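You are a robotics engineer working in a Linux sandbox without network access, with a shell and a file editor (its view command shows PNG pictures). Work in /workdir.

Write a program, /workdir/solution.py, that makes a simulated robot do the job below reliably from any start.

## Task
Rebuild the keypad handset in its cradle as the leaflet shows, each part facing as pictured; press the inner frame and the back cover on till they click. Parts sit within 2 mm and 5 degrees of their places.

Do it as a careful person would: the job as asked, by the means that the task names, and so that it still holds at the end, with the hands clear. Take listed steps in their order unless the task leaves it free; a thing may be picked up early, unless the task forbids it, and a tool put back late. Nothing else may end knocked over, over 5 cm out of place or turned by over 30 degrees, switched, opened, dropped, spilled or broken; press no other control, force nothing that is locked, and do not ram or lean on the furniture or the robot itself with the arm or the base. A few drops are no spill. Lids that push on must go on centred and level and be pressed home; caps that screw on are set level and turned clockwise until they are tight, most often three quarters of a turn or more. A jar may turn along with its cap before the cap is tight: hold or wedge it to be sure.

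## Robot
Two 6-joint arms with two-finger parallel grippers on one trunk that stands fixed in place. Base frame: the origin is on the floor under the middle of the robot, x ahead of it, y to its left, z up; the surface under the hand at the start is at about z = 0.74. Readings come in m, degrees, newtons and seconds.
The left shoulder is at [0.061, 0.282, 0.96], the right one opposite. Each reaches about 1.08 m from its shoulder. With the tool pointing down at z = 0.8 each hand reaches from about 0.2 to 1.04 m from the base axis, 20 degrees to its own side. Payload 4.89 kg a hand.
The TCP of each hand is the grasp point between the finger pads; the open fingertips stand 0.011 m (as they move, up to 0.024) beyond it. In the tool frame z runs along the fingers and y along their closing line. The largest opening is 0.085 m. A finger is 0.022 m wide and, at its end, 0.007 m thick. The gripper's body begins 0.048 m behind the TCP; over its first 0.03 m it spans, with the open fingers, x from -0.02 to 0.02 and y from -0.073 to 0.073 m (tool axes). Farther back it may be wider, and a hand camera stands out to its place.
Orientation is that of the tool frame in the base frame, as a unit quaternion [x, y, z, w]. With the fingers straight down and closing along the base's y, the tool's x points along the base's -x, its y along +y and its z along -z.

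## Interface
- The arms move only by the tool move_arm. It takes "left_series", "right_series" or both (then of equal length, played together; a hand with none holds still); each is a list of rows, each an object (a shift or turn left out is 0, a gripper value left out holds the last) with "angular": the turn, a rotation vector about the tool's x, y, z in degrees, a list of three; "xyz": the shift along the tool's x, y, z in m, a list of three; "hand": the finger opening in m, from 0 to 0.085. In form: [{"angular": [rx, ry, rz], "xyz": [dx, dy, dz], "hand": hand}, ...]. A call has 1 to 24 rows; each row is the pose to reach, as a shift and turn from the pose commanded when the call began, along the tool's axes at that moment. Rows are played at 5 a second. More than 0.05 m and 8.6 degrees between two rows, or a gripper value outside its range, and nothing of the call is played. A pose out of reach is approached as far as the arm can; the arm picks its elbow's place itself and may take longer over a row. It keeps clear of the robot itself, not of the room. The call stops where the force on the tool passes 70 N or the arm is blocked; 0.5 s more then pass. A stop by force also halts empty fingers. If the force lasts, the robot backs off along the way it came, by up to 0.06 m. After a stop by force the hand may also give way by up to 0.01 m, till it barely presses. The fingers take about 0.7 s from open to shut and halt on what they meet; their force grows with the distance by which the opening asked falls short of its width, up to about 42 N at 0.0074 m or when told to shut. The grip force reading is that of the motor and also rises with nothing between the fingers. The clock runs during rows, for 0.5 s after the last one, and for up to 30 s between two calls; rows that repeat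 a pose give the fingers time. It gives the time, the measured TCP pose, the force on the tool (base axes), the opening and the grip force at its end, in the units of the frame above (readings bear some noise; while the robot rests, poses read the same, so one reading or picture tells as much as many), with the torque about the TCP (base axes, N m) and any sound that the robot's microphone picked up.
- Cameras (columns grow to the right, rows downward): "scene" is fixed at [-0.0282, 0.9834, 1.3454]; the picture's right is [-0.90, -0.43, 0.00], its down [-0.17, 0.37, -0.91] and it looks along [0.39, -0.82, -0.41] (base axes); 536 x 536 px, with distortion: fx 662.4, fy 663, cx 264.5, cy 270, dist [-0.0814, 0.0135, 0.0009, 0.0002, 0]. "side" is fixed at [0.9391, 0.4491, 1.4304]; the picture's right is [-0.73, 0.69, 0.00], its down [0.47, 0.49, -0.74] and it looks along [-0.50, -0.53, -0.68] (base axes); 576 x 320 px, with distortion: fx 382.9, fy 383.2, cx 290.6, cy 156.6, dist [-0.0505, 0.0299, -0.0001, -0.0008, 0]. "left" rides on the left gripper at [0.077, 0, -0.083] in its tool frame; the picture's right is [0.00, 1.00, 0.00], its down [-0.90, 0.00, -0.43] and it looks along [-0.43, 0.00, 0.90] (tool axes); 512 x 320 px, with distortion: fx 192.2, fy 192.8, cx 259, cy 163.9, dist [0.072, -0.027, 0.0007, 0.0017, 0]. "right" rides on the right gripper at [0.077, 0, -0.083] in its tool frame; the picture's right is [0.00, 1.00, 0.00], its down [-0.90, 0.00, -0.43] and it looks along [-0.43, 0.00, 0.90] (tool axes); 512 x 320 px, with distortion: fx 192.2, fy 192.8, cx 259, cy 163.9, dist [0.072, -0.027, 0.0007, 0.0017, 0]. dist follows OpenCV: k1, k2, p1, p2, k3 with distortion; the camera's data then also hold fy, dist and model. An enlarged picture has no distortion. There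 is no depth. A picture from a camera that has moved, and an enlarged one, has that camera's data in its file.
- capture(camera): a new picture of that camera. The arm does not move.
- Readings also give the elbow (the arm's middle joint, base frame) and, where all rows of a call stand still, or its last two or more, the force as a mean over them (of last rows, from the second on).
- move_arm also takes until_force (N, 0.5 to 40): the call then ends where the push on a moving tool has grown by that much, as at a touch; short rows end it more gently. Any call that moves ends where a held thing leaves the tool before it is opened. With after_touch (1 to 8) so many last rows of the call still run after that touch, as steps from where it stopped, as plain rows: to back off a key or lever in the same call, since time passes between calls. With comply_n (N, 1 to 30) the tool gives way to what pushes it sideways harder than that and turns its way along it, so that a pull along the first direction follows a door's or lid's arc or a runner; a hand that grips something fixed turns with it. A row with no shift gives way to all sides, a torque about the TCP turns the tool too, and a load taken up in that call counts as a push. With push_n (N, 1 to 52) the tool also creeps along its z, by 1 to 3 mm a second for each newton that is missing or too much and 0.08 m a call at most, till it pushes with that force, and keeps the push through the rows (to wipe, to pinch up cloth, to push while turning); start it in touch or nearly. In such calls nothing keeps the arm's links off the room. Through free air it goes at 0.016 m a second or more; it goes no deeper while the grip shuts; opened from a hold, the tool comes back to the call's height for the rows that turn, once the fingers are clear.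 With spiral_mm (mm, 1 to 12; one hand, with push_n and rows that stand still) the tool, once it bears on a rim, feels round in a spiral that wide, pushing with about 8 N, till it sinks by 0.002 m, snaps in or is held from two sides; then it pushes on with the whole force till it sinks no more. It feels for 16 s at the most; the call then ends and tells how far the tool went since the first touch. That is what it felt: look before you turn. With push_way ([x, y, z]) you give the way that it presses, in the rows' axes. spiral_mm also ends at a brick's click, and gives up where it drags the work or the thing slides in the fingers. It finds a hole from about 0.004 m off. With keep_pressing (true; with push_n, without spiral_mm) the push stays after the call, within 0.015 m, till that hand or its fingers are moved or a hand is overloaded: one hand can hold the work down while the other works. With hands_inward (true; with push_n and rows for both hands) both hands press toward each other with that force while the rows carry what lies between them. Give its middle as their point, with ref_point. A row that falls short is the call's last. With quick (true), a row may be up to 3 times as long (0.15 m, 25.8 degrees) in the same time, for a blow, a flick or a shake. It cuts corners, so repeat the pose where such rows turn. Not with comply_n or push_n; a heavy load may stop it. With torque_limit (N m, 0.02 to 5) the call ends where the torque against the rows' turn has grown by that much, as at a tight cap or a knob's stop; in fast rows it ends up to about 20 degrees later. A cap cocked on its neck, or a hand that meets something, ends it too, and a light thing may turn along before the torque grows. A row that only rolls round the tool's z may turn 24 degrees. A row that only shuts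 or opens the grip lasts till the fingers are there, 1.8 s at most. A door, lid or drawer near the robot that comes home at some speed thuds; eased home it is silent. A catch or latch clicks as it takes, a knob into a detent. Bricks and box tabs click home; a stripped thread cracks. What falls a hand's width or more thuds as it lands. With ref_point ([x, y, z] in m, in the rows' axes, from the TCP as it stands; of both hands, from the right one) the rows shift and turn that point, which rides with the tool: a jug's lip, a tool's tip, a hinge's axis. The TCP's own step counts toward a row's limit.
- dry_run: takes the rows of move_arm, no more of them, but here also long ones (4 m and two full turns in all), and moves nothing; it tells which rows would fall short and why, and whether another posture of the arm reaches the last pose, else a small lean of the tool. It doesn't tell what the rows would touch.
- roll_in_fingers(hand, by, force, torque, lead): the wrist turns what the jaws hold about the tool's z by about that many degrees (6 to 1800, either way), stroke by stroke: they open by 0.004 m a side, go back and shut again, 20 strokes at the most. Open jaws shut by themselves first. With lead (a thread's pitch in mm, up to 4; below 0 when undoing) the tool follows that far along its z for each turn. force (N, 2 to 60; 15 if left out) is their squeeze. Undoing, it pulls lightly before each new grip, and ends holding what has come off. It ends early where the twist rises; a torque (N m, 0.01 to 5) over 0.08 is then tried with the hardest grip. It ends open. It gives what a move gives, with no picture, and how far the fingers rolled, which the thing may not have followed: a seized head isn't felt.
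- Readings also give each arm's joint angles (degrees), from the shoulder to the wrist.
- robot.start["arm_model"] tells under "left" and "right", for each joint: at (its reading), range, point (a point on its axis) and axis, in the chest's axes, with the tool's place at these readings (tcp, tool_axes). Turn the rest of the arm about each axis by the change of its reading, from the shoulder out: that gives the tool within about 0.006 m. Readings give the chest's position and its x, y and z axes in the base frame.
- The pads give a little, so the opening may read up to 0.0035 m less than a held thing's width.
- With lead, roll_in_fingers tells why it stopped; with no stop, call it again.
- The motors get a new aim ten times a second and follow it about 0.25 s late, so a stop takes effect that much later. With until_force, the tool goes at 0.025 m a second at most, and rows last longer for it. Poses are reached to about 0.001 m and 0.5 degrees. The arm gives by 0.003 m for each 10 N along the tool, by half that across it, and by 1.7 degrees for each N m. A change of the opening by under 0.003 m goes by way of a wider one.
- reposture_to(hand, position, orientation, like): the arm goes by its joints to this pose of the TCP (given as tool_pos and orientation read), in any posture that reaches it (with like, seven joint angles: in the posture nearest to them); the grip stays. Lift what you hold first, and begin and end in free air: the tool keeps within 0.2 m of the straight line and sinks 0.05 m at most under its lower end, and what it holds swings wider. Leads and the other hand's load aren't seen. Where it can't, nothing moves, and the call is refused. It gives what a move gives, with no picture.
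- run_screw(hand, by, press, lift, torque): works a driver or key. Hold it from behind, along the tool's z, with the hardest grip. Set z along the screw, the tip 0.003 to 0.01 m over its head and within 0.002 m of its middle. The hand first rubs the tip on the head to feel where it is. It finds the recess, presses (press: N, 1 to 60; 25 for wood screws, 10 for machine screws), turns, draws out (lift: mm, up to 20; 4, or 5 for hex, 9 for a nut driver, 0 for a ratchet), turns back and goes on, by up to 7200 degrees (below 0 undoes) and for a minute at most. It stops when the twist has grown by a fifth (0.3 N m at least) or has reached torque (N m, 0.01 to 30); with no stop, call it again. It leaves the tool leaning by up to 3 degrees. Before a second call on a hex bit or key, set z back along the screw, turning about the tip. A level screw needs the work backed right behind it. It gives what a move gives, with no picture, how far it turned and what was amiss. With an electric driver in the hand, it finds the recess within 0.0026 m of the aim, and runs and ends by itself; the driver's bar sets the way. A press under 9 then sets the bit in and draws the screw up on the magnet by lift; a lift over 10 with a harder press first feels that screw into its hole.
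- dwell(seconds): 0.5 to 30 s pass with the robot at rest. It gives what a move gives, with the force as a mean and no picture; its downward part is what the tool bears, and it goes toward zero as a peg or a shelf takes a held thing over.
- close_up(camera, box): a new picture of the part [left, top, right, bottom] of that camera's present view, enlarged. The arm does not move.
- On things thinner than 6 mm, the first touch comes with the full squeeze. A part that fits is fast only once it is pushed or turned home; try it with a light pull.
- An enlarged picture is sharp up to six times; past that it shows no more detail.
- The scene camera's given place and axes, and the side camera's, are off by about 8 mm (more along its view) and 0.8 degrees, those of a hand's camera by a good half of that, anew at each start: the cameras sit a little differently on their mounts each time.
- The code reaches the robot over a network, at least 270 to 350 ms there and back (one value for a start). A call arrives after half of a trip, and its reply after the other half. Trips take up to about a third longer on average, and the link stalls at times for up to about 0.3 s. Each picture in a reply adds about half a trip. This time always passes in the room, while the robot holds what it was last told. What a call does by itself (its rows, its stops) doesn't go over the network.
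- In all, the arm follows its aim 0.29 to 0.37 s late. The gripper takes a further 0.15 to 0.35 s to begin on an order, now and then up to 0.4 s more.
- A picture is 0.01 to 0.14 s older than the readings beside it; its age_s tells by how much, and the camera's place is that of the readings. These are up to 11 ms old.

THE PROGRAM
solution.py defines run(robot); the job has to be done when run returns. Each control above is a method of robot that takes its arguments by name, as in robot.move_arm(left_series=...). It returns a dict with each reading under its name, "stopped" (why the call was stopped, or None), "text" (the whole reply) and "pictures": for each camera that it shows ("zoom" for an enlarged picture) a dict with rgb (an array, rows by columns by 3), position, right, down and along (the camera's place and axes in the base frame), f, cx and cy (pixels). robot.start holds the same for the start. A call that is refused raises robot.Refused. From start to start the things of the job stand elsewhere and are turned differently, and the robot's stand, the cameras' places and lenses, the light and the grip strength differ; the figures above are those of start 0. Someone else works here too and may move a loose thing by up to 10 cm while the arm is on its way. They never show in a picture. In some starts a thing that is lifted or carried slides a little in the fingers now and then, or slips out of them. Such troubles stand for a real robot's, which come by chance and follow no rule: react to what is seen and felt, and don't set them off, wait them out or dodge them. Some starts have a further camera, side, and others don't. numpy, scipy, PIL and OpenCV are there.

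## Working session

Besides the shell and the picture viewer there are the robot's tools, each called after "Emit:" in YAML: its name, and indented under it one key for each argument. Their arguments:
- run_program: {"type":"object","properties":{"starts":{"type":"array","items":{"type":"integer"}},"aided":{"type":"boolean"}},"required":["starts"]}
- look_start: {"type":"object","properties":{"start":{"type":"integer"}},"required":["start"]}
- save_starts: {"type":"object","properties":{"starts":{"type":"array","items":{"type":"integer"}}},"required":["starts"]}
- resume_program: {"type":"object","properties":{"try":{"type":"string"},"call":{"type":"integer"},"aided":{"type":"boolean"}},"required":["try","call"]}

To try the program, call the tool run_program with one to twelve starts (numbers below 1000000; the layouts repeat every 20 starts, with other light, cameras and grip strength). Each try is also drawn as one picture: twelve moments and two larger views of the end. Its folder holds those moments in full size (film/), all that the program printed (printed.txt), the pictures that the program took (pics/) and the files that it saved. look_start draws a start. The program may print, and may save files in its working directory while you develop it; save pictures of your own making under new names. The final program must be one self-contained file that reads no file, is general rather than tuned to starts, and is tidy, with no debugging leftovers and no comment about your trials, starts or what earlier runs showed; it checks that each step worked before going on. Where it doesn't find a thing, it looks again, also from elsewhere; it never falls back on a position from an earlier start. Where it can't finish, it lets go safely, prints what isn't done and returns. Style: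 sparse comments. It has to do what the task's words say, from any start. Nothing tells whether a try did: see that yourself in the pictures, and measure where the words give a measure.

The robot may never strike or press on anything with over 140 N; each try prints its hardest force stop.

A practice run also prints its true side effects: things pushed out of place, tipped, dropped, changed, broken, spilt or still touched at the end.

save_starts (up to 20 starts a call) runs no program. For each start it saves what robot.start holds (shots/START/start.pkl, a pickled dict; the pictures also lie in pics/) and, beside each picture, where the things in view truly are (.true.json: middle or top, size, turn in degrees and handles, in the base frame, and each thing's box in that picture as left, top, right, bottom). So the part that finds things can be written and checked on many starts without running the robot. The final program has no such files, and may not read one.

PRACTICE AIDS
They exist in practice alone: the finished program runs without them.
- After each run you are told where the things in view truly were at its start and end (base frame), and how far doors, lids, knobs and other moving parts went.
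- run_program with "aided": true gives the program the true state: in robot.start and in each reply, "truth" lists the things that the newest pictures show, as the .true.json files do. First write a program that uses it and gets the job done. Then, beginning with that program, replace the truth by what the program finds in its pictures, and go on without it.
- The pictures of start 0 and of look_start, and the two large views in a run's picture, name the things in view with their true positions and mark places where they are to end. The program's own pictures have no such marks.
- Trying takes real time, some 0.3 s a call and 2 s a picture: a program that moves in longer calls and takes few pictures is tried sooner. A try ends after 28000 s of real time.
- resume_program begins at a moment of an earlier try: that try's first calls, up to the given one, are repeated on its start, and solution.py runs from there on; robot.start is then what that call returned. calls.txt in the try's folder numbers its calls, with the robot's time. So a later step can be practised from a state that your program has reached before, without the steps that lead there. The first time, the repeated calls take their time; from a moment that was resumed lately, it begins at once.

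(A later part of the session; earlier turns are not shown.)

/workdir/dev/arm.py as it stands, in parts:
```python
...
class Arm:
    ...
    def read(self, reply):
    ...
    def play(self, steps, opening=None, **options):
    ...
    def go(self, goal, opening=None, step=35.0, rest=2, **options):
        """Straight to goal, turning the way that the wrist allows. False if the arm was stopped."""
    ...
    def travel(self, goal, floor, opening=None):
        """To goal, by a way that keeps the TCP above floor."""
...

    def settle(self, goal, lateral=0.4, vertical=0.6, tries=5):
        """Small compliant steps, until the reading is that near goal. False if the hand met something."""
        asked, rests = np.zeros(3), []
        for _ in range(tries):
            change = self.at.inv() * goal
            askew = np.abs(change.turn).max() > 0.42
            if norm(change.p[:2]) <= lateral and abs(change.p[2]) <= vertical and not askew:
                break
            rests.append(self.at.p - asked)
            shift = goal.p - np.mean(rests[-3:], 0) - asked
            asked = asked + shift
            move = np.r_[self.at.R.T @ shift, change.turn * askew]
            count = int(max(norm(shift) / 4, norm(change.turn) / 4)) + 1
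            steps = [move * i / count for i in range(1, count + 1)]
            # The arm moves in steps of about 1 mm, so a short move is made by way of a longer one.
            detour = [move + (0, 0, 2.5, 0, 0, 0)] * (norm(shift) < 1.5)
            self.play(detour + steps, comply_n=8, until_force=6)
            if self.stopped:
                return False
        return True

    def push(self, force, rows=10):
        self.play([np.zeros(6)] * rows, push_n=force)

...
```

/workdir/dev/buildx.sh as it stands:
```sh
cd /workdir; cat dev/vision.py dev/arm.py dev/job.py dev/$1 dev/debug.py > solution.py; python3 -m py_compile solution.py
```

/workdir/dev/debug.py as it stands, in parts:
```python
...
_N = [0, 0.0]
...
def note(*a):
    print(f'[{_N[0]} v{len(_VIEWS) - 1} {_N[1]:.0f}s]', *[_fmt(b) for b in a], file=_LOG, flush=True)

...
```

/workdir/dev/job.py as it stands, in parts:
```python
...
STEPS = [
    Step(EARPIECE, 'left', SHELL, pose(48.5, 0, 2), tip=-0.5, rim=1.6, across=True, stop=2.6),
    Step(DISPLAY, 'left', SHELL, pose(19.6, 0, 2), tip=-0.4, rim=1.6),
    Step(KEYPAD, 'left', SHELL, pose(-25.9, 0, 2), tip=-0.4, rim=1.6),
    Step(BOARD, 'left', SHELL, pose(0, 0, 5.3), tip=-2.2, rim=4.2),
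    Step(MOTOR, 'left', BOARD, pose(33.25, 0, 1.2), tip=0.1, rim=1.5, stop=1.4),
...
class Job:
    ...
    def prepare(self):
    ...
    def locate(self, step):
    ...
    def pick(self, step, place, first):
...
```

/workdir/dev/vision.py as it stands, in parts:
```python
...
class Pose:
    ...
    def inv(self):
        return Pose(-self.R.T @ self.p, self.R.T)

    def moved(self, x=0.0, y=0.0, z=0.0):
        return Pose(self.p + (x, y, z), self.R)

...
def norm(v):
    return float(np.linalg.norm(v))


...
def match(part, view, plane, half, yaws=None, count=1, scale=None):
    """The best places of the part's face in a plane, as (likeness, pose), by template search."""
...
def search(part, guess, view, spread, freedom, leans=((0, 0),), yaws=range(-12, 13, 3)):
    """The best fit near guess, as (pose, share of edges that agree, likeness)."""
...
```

View /tmp/m.png

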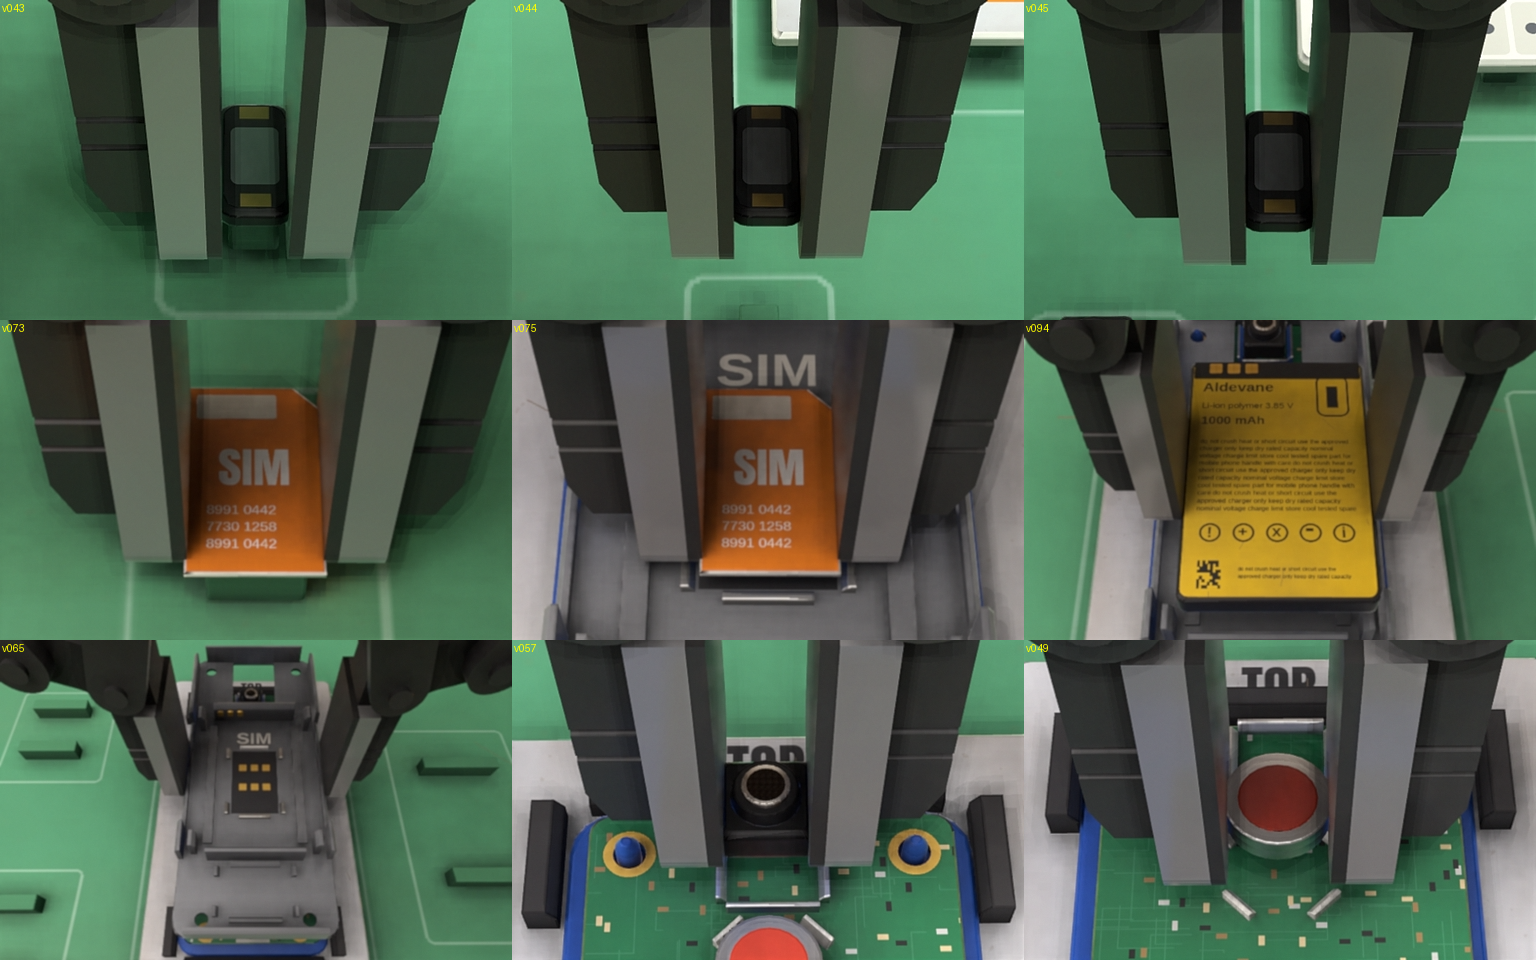

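```bash
cd /workdir && python3 - <<'E'
import re,glob,numpy as np
np.set_printoptions(precision=2,suppress=True,linewidth=200)
H=[];D=[]
for f in sorted(glob.glob('runs/017_*/log.txt')):
    L=open(f).read().splitlines()
    last=0
    for l in L:
        n=int(re.match(r'\[(\d+)',l).group(1)) if l.startswith('[') else 0
        if 'in hand' in l: last=n
        m=re.search(r'hover \w+ \[(.*)\]',l)
        if m: H.append([n-last]+[float(v) for v in m.group(1).split()])
        m=re.search(r'down <\[(.*?)\] \[(.*?)\]',l)
        if m: D.append([float(v) for v in (m.group(1)+' '+m.group(2)).split()])
H=np.array(H);D=np.array(D)
r=np.hypot(H[:,1],H[:,2])
for k in range(0,6): print(k,(H[:,0]==k).sum(), np.sort(r[H[:,0]==k])[::-1][:25])
print(np.percentile(np.hypot(D[:,0],D[:,1]),[50,75,90,95]), D[:,3:].std(0))
E
grep -h "comply" runs/017_start2/trace.txt | sed -n '30,60p' | cut -c1-150
```

```text
0 0 []
1 49 [0.39 0.38 0.38 0.38 0.38 0.38 0.38 0.37 0.36 0.36 0.36 0.36 0.35 0.34 0.34 0.33 0.33 0.33 0.32 0.31 0.31 0.31 0.3  0.3  0.28]
2 32 [0.4  0.39 0.39 0.39 0.38 0.37 0.37 0.36 0.36 0.36 0.34 0.33 0.33 0.32 0.32 0.31 0.3  0.29 0.28 0.27 0.26 0.25 0.24 0.23 0.21]
3 15 [0.4  0.39 0.39 0.36 0.36 0.34 0.34 0.31 0.31 0.29 0.24 0.23 0.19 0.15 0.12]
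4 8 [0.39 0.31 0.31 0.3  0.3  0.27 0.21 0.15]
5 27 [1.02 1.01 0.95 0.83 0.81 0.79 0.78 0.77 0.75 0.74 0.72 0.67 0.64 0.63 0.58 0.56 0.55 0.53 0.52 0.51 0.43 0.43 0.38 0.38 0.29]
[0.39 0.52 0.72 0.82] [0.15 0.46 0.16]
191 322.6 left 4 [  0.02  -0.07 -12.  ] [0. 0. 0.] None {'comply_n': 8, 'until_force': 6} -> [463.  -50.5 805.1] [0.2, 0.2, -0.2] 0.0132 0.1 []
205 346.4 right 5 [-0.3  -0.64 16.13] [0. 0. 0.] None {'comply_n': 8, 'until_force': 6} -> [ 412.5 -144.1  776.3] [0.1, -0.1, 0.1] 0.054 0.1 []
206 347.9 right 2 [-0.28 -0.38  0.41] [0. 0. 0.] None {'comply_n': 8, 'until_force': 6} -> [ 413.1 -145.2  775.4] [-0.2, -0.4, -0.3] 0.054 0.1 []
213 357.4 right 2 [0.24 0.38 6.39] [0. 0. 0.] None {'comply_n': 8, 'until_force': 6} -> [413.1 -50.3 797.8] [0.2, 1.1, -0.2] 0.0455 11.5 []
214 358.9 right 2 [0.16 0.25 0.25] [0. 0. 0.] None {'comply_n': 8, 'until_force': 6} -> [412.9 -49.1 797.5] [-0.6, 0.3, -0.1] 0.0455 11.3 []
215 360.3 right 2 [ 0.03 -0.23  0.07] [0. 0. 0.] None {'comply_n': 8, 'until_force': 6} -> [412.9 -49.1 797.3] [0.3, -0.2, 0.6] 0.0455 11.4 []
216 361.7 right 2 [ 0.1  -0.23  0.11] [0. 0. 0.] None {'comply_n': 8, 'until_force': 6} -> [412.9 -49.2 797.1] [-0.6, 0.6, -0.3] 0.0455 11.8 []
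217 363.3 right 2 [ 0.03 -0.44 -0.09] [0. 0. 0.] None {'comply_n': 8, 'until_force': 6} -> [412.3 -50.2 797. ] [-0.5, -0.3, -0.1] 0.0455 11.7 []
223 373.7 right 4 [  0.02  -0.   -12.  ] [0. 0. 0.] None {'comply_n': 8, 'until_force': 6} -> [412.1 -50.3 800.3] [0.2, -0.3, 0.1] 0.0495 0.0 []
230 383.5 right 3 [-1.06 -0.4   8.3 ] [0. 0. 0.] None {'comply_n': 8, 'until_force': 6} -> [408.8 -49.5 797.1] [-0.3, -0.4, -0.6] 0.0 32.2 []
246 411.9 right 3 [ 0.77 -0.88  8.54] [0. 0. 0.] None {'comply_n': 8, 'until_force': 6} -> [ 428.  -219.9  776.7] [0.2, -0.6, 0.8] 0.023 0.1 []
253 422.0 right 2 [0.6  1.84 5.85] [-0.07  0.43 -0.44] None {'comply_n': 8, 'until_force': 6} -> [407.6 -50.4 796.2] [-0.6, 0.7, 0.2] 0.0148 12.4 []
258 429.8 right 4 [  0.     0.02 -12.  ] [0. 0. 0.] None {'comply_n': 8, 'until_force': 6} -> [407.7 -50.4 806.1] [0.5, 0.3, 0.7] 0.0181 0.1 []
270 447.5 right 4 [ 0.08 -0.74 12.28] [0. 0. 0.] None {'comply_n': 8, 'until_force': 6} -> [ 495.3 -220.1  779.2] [-0.7, -0.3, 0.1] 0.0281 0.3 []
277 458.1 right 2 [ 0.43 -0.16  7.18] [0. 0. 0.] None {'comply_n': 8, 'until_force': 6} -> [371.7 -50.4 800.9] [0.6, 0.7, 0.3] 0.0202 11.2 []
278 459.5 right 2 [0.12 0.25 0.25] [ 0.11 -0.11  0.44] None {'comply_n': 8, 'until_force': 6} -> [371.6 -50.5 800.7] [0.5, -0.3, -0.1] 0.0202 10.5 []
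279 461.0 right 2 [0.05 0.2  0.1 ] [0. 0. 0.] None {'comply_n': 8, 'until_force': 6} -> [371.7 -50.4 800.5] [0.3, 0.9, -1.0] 0.0202 10.3 []
280 462.5 right 2 [0.15 0.32 0.15] [0. 0. 0.] None {'comply_n': 8, 'until_force': 6} -> [371.1 -49.3 800.4] [0.0, -0.3, 0.9] 0.0202 10.4 []
281 463.9 right 2 [-0.09 -0.11 -0.  ] [0. 0. 0.] None {'comply_n': 8, 'until_force': 6} -> [371.2 -49.3 800.4] [-0.6, -0.2, 0.9] 0.0202 10.9 []
286 470.3 right 2 [0.27 0.83 5.41] [0. 0. 0.] None {'comply_n': 8, 'until_force': 6} -> [371.3 -49.4 800.6] [-0.2, -0.3, -0.1] 0.0202 10.2 []
287 471.7 right 2 [-0.08 -0.24  0.1 ] [0. 0. 0.] None {'comply_n': 8, 'until_force': 6} -> [371.3 -49.5 800.4] [0.2, -0.8, 0.8] 0.0202 10.6 []
288 473.1 right 2 [-0.05 -0.13 -0.  ] [0. 0. 0.] None {'comply_n': 8, 'until_force': 6} -> [371.2 -49.5 800.4] [0.1, 0.0, -0.1] 0.0202 11.0 []
289 474.6 right 2 [-0.13 -0.25  0.03] [0. 0. 0.] None {'comply_n': 8, 'until_force': 6} -> [371.7 -50.5 800.4] [-0.3, 0.3, 1.7] 0.0202 10.8 []
290 476.0 right 2 [ 0.05  0.16 -0.02] [0. 0. 0.] None {'comply_n': 8, 'until_force': 6} -> [371.5 -50.4 800.4] [-1.1, -0.6, 1.2] 0.0202 10.3 []
295 482.4 right 2 [-0.46 -0.46  5.86] [0. 0. 0.] None {'comply_n': 8, 'until_force': 6} -> [372.2 -49.6 800.8] [0.3, 1.1, -0.5] 0.0202 10.6 []
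296 483.9 right 2 [ 0.37 -0.14  0.2 ] [-0.23 -0.46  0.33] None {'comply_n': 8, 'until_force': 6} -> [371.8 -49.5 800.5] [0.3, 0.1, 0.2] 0.0202 10.6 []
297 485.3 right 2 [ 0.12 -0.13  0.03] [0. 0. 0.] None {'comply_n': 8, 'until_force': 6} -> [371.4 -50.2 800.5] [0.6, -1.5, 1.1] 0.0202 10.6 []
301 491.3 right 4 [ -0.02  -0.05 -12.  ] [0. 0. 0.] None {'comply_n': 8, 'until_force': 6} -> [371.  -50.5 811.5] [-0.5, -0.6, -0.3] 0.0236 0.1 []
313 509.6 right 4 [-0.74  0.3  13.83] [0. 0. 0.] None {'comply_n': 8, 'until_force': 6} -> [ 343.4 -219.2  779.5] [0.3, -0.4, -0.4] 0.0426 0.1 []
314 511.1 right 2 [ 0.04 -0.33  0.01] [-0.11  0.    0.42] None {'comply_n': 8, 'until_force': 6} -> [ 343.4 -220.   779.7] [0.0, 0.3, -0.4] 0.0426 0.0
321 521.5 right 2 [0.13 1.25 6.9 ] [0. 0. 0.] None {'comply_n': 8, 'until_force': 6} -> [407.8 -50.  800.6] [0.5, 0.4, -0.6] 0.0341 9.3 []
```

```bash
cd /workdir && cat > dev/e4.py <<'E'

def run(robot):
    job = Job(robot)
    job.prepare()
    step = [s for s in STEPS if s.part.name == 'keypad'][0]
    place, first = job.locate(step)
    arm = job.arm
    def timed(o, rows=1):
        t = _N[1]
        arm.play([np.zeros(6)] * rows, o)
        note('grip', o, rows, _N[1] - t, arm.opening, arm.squeeze)
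    for o in (40, 41.2, 42.4, 46.4, 50.4, 49.2, 48, 44, 40, 40):
        timed(o)
    for extra in (1.2, 3.5, 0.8, 2.0, 3.5):
        load = job.pick(step, place, first)
        timed(35)
        timed(38 + extra)
        timed(38 + extra)
        timed(46)
        arm.go(arm.at.moved(z=20))
    rng = np.random.default_rng(0)
    base = job.shell.moved(z=40)
    for k in range(14):
        goal = base.moved(*rng.uniform(-20, 20, 2))
        arm.travel(goal.moved(z=6), 0)
        n = _N[0]
        arm.settle(goal, 0.3, 0.6, 10)
        note('settled', _N[0] - n, goal.inv() * arm.at)
E
python3 - <<'E'
import re
s=open('/workdir/dev/arm.py').read()
old=s[s.index('    def settle('):s.index('    def push(')]
new='''    def settle(self, goal, lateral=0.4, vertical=0.6, tries=5):
        """Small compliant steps, until the reading is that near goal. False if the hand met something."""
        asked, rests = np.zeros(3), []
        for attempt in range(tries):
            change = self.at.inv() * goal
            askew = (np.abs(change.turn) > (0.6, 0.6, 0.42)).any()
            if norm(change.p[:2]) <= lateral + 0.02 * attempt and abs(change.p[2]) <= vertical and not askew:
                break
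            rests.append(self.at.p - asked)
            shift = goal.p - np.mean(rests[-4:], 0) - asked
            asked = asked + shift
            # The joints move in steps, so a short move is made by way of a longer one, with a slight lean.
            lean = np.copysign((0.2 + 0.03 * attempt, 0.15, 0), change.turn) * (attempt > 0)
            move = np.r_[self.at.R.T @ shift, change.turn if askew else lean]
            count = int(max(norm(shift) / 4, norm(change.turn) / 4)) + 1
            steps = [move * i / count for i in range(1, count + 1)]
            detour = [move + (0, 0, 2.5, 0, 0, 0)] * (norm(shift) < 1.5)
            self.play(detour + steps, comply_n=8, until_force=6)
            if self.stopped:
                return False
        return True

'''
open('/workdir/dev/arm.py','w').write(s.replace(old,new))
E
sh dev/buildx.sh e4.py
```

```text
(no output)
```

Emit:
run_program:
  starts: [2,3]
  aided: true

```text
start 2: the program ran to its end; ended at 280 s after 167 calls; force stops 0; side effects: none; picture: runs/019_start2/film.png
truly, at the start (base frame, m): white keypad middle [0.363, 0.045, 0.756], turned -90.0 degrees; silver display middle [0.463, 0.045, 0.756], turned -90.0 degrees; small black earpiece middle [0.488, 0.115, 0.756], turned -90.0 degrees; green main board middle [0.413, 0.195, 0.756], turned -90.0 degrees; square phone camera middle [0.413, 0.115, 0.758], turned -90.0 degrees; round vibration motor middle [0.338, 0.115, 0.757], turned -90.0 degrees; gold loudspeaker middle [0.493, -0.22, 0.757], turned -90.0 degrees; orange sim card middle [0.428, -0.22, 0.755], turned -90.0 degrees; yellow battery middle [0.343, -0.22, 0.758], turned -90.0 degrees; grey inner frame middle [0.413, -0.145, 0.759], turned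 -90.0 degrees; blue back cover middle [0.345, -0.334, 0.755], turned -4.0 degrees; keypad phone leaflet middle [0.717, -0.092, 0.873], turned -89.0 degrees; blue front shell middle [0.413, -0.05, 0.767], turned -90.0 degrees; aluminium cradle middle [0.413, -0.05, 0.757], turned -90.0 degrees; green work board middle [0.413, -0.05, 0.747], turned -90.0 degrees
truly, at the end (base frame, m): white keypad middle [0.363, 0.045, 0.756], turned -90.0 degrees; silver display middle [0.463, 0.045, 0.756], turned -90.0 degrees; small black earpiece middle [0.488, 0.115, 0.756], turned -90.0 degrees; green main board middle [0.413, 0.195, 0.756], turned -90.0 degrees; square phone camera middle [0.413, 0.115, 0.758], turned -90.0 degrees; round vibration motor middle [0.338, 0.115, 0.757], turned -90.0 degrees; gold loudspeaker middle [0.493, -0.22, 0.757], turned -90.0 degrees; orange sim card middle [0.428, -0.22, 0.755], turned -90.0 degrees; yellow battery middle [0.343, -0.22, 0.758], turned -90.0 degrees; grey inner frame middle [0.413, -0.145, 0.759], turned -90.0 degrees; blue back cover middle [0.345, -0.334, 0.755], turned -4.0 degrees; blue front shell middle [0.413, -0.05, 0.767], turned -90.0 degrees; aluminium cradle middle [0.413, -0.05, 0.757], turned -90.0 degrees; green work board middle [0.413, -0.05, 0.747], turned -90.0 degrees; keypad phone leaflet middle [0.717, -0.092, 0.873], turned -89.0 degrees

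start 3: the program crashed; ended at 175 s after 99 calls; force stops 0; side effects: none; picture: runs/019_start3/film.png
truly, at the start (base frame, m): white keypad middle [0.363, 0.145, 0.756], turned -90.0 degrees; silver display middle [0.463, 0.145, 0.756], turned -90.0 degrees; small black earpiece middle [0.488, 0.215, 0.756], turned -90.0 degrees; green main board middle [0.413, 0.295, 0.756], turned -90.0 degrees; square phone camera middle [0.413, 0.215, 0.758], turned -90.0 degrees; round vibration motor middle [0.338, 0.215, 0.757], turned -90.0 degrees; gold loudspeaker middle [0.493, -0.12, 0.757], turned -90.0 degrees; orange sim card middle [0.428, -0.12, 0.755], turned -90.0 degrees; yellow battery middle [0.343, -0.12, 0.758], turned -90.0 degrees; grey inner frame middle [0.413, -0.045, 0.759], turned -90.0 degrees; blue back cover middle [0.431, -0.182, 0.755], turned 84.0 degrees; keypad phone leaflet middle [0.713, 0.087, 0.873], turned -79.0 degrees; yellow spares carton middle [0.917, -0.422, 0.815], turned -86.0 degrees; white spares carton middle [0.92, -0.415, 0.785], turned -93.0 degrees; teal spares carton middle [0.918, -0.42, 0.755], turned -88.0 degrees
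truly, at the end (base frame, m): white keypad middle [0.363, 0.146, 0.756], turned -90.0 degrees; silver display middle [0.463, 0.145, 0.756], turned -90.0 degrees; small black earpiece middle [0.488, 0.215, 0.756], turned -90.0 degrees; green main board middle [0.413, 0.295, 0.756], turned -90.0 degrees; square phone camera middle [0.413, 0.215, 0.758], turned -90.0 degrees; round vibration motor middle [0.338, 0.215, 0.757], turned -90.0 degrees; gold loudspeaker middle [0.493, -0.12, 0.757], turned -90.0 degrees; orange sim card middle [0.428, -0.12, 0.755], turned -90.0 degrees; yellow battery middle [0.343, -0.12, 0.758], turned -90.0 degrees; grey inner frame middle [0.413, -0.045, 0.759], turned -90.0 degrees; blue back cover middle [0.431, -0.182, 0.755], turned 84.0 degrees; blue front shell middle [0.413, 0.05, 0.767], turned -90.0 degrees; aluminium cradle middle [0.413, 0.05, 0.757], turned -90.0 degrees; green work board middle [0.413, 0.05, 0.747], turned -90.0 degrees; keypad phone leaflet middle [0.713, 0.087, 0.873], turned -79.0 degrees
Traceback (most recent call last):
  File "solution.py", line 920, in run
    _run(_Spy(robot))
    ~~~~^^^^^^^^^^^^^
  File "solution.py", line 846, in run
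    load = job.pick(step, place, first)
  File "solution.py", line 740, in pick
    raise Miss('it is no longer where it was seen')
<run_path>.Miss: it is no longer where it was seen
```

```bash
cd /workdir && grep -E "grip |settled|before" runs/019_start2/log.txt | cut -c1-150; tail -32 runs/019_start3/log.txt | head -22 | cut -c1-150
```

```text
[46 v14 98s] grip 40 1 2.60 40.10 0.00
[47 v14 100s] grip 41.20 1 2.00 46.60 0.00
[48 v14 102s] grip 42.40 1 1.80 43.00 0.10
[49 v14 104s] grip 46.40 1 1.90 46.40 0.10
[50 v14 106s] grip 50.40 1 1.90 50.60 0.10
[51 v14 108s] grip 49.20 1 2.00 64.70 0.00
[52 v14 109s] grip 48 1 1.20 47.40 0.10
[53 v14 111s] grip 44 1 1.90 43.40 0.00
[54 v14 113s] grip 40 1 1.90 39.60 0.10
[55 v14 114s] grip 40 1 1.20 39.60 0.00
[58 v15 118s] before <[363.15  45.22 755.23] [-0.32  0.19 -0.1 ]> 0.98
[63 v16 126s] grip 35 1 1.80 38.20 12.00
[64 v16 128s] grip 39.20 1 1.90 39.70 0.10
[65 v16 129s] grip 39.20 1 1.20 39.70 0.00
[66 v16 130s] grip 46 1 1.70 46.20 0.10
[69 v17 134s] before <[363.07  45.22 755.58] [0.4 0.7 0.1]> 0.61
[73 v18 140s] grip 35 1 1.90 38.20 11.80
[74 v18 141s] grip 41.50 1 1.40 41.20 0.10
[75 v18 143s] grip 41.50 1 1.50 41.20 0.10
[76 v18 144s] grip 46 1 1.60 46.30 0.10
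[79 v19 148s] before <[363.06  45.08 755.81] [-0.71  0.59  0.06]> 0.99
[83 v20 154s] grip 35 1 1.90 37.80 9.40
[84 v20 156s] grip 38.80 1 2.10 38.80 0.10
[85 v20 157s] grip 38.80 1 1.20 38.80 0.10
[86 v20 158s] grip 46 1 1.60 45.50 0.10
[89 v21 162s] before <[363.13  45.07 755.41] [-0.5   0.41 -0.02]> 1.00
[94 v22 170s] grip 35 1 1.90 38.30 11.50
[95 v22 172s] grip 40.00 1 2.00 40.40 0.00
[96 v22 173s] grip 40.00 1 1.20 40.40 0.00
[97 v22 174s] grip 46 1 1.50 46.40 0.00
[100 v23 177s] before <[362.96  45.27 756.06] [-0.17  0.85 -0.23]> 0.83
[105 v24 185s] grip 35 1 1.90 38.10 8.90
[106 v24 187s] grip 41.50 1 1.60 41.70 0.10
[107 v24 188s] grip 41.50 1 1.20 41.70 0.00
[108 v24 190s] grip 46 1 1.70 46.40 0.10
[113 v24 198s] settled 3 <[ 0.04  0.28 -0.03] [-0.57 -0.11  0.03]>
[116 v24 202s] settled 2 <[ 0.18 -0.09  0.07] [0.11 0.34 0.03]>
[118 v24 206s] settled 1 <[ 0.29 -0.04 -0.43] [ 0.   -0.23  0.03]>
[129 v24 222s] settled 10 <[ 0.35  0.39 -0.13] [0.23 0.34 0.03]>
[131 v24 225s] settled 1 <[-0.13 -0.13 -0.03] [-0.46 -0.11  0.03]>
[134 v24 230s] settled 2 <[-0.32  0.06 -0.13] [ 0.   -0.23  0.03]>
[138 v24 236s] settled 3 <[ 0.22  0.23 -0.23] [-0.23 -0.23  0.03]>
[143 v24 244s] settled 4 <[ 0.03  0.34 -0.03] [-0.23 -0.11  0.03]>
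[149 v24 252s] settled 5 <[-0.01  0.11 -0.43] [-0.23 -0.11  0.03]>
[152 v24 257s] settled 2 <[-0.17 -0.04 -0.13] [0.34 0.23 0.03]>
[158 v24 266s] settled 5 <[-0.02  0.2   0.07] [-0.23 -0.23  0.03]>
[163 v24 274s] settled 4 <[-0.11 -0.02 -0.03] [-0.23 -0.23  0.03]>
[165 v24 276s] settled 1 <[0.   0.02 0.37] [-0.23 -0.11  0.03]>
[167 v24 280s] settled 1 <[ 0.13  0.24 -0.33] [0.34 0.23 0.03]>
[68 v17 129s] before <[363.15 144.99 755.17] [0.06 0.54 0.05]> 1.00
[71 v17 134s] gripped 38.20 10.50 <[0.12 0.18 0.42] [ 0.23 -0.23  0.05]>
[72 v18 134s] load <[-0.29 -0.06 -0.  ] [ 0.    0.   -0.09]> 1.00 38.20
[73 v18 136s] grip 35 1 1.90 38.20 10.20
[74 v18 138s] grip 41.50 1 2.10 41.70 0.00
[75 v18 140s] grip 41.50 1 1.30 41.70 0.20
[76 v18 141s] grip 46 1 1.60 46.50 0.00
[79 v19 145s] before <[363.09 144.67 755.21] [0.23 0.45 0.12]> 0.68
[81 v19 150s] gripped 38.00 8.00 <[-0.06 -0.12 -0.38] [0.   0.11 0.12]>
[82 v20 150s] load <[-0.11 -0.05 -0.  ] [ 0.    0.   -0.02]> 1.00 38.00
[83 v20 152s] grip 35 1 1.90 38.00 8.20
[84 v20 153s] grip 38.80 1 1.90 38.60 0.10
[85 v20 155s] grip 38.80 1 1.30 38.60 0.10
[86 v20 156s] grip 46 1 1.60 46.20 0.10
[89 v21 160s] before <[363.18 144.85 754.99] [-0.29  0.47 -0.11]> 0.75
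[91 v21 164s] gripped 38.10 7.50 <[ 0.42 -0.64 -0.19] [-0.    0.11 -0.11]>
[92 v22 164s] load <[-0.02 -0.04 -0.  ] [-0.    0.    0.29]> 1.00 38.10
[93 v22 166s] grip 35 1 1.90 38.10 8.00
[94 v22 168s] grip 40.00 1 1.90 40.30 0.00
[95 v22 169s] grip 40.00 1 1.30 40.30 0.10
[96 v22 170s] grip 46 1 1.60 46.70 0.00
[99 v23 174s] before <[363.25 144.97 754.72] [0.16 0.17 0.06]> 0.33
```

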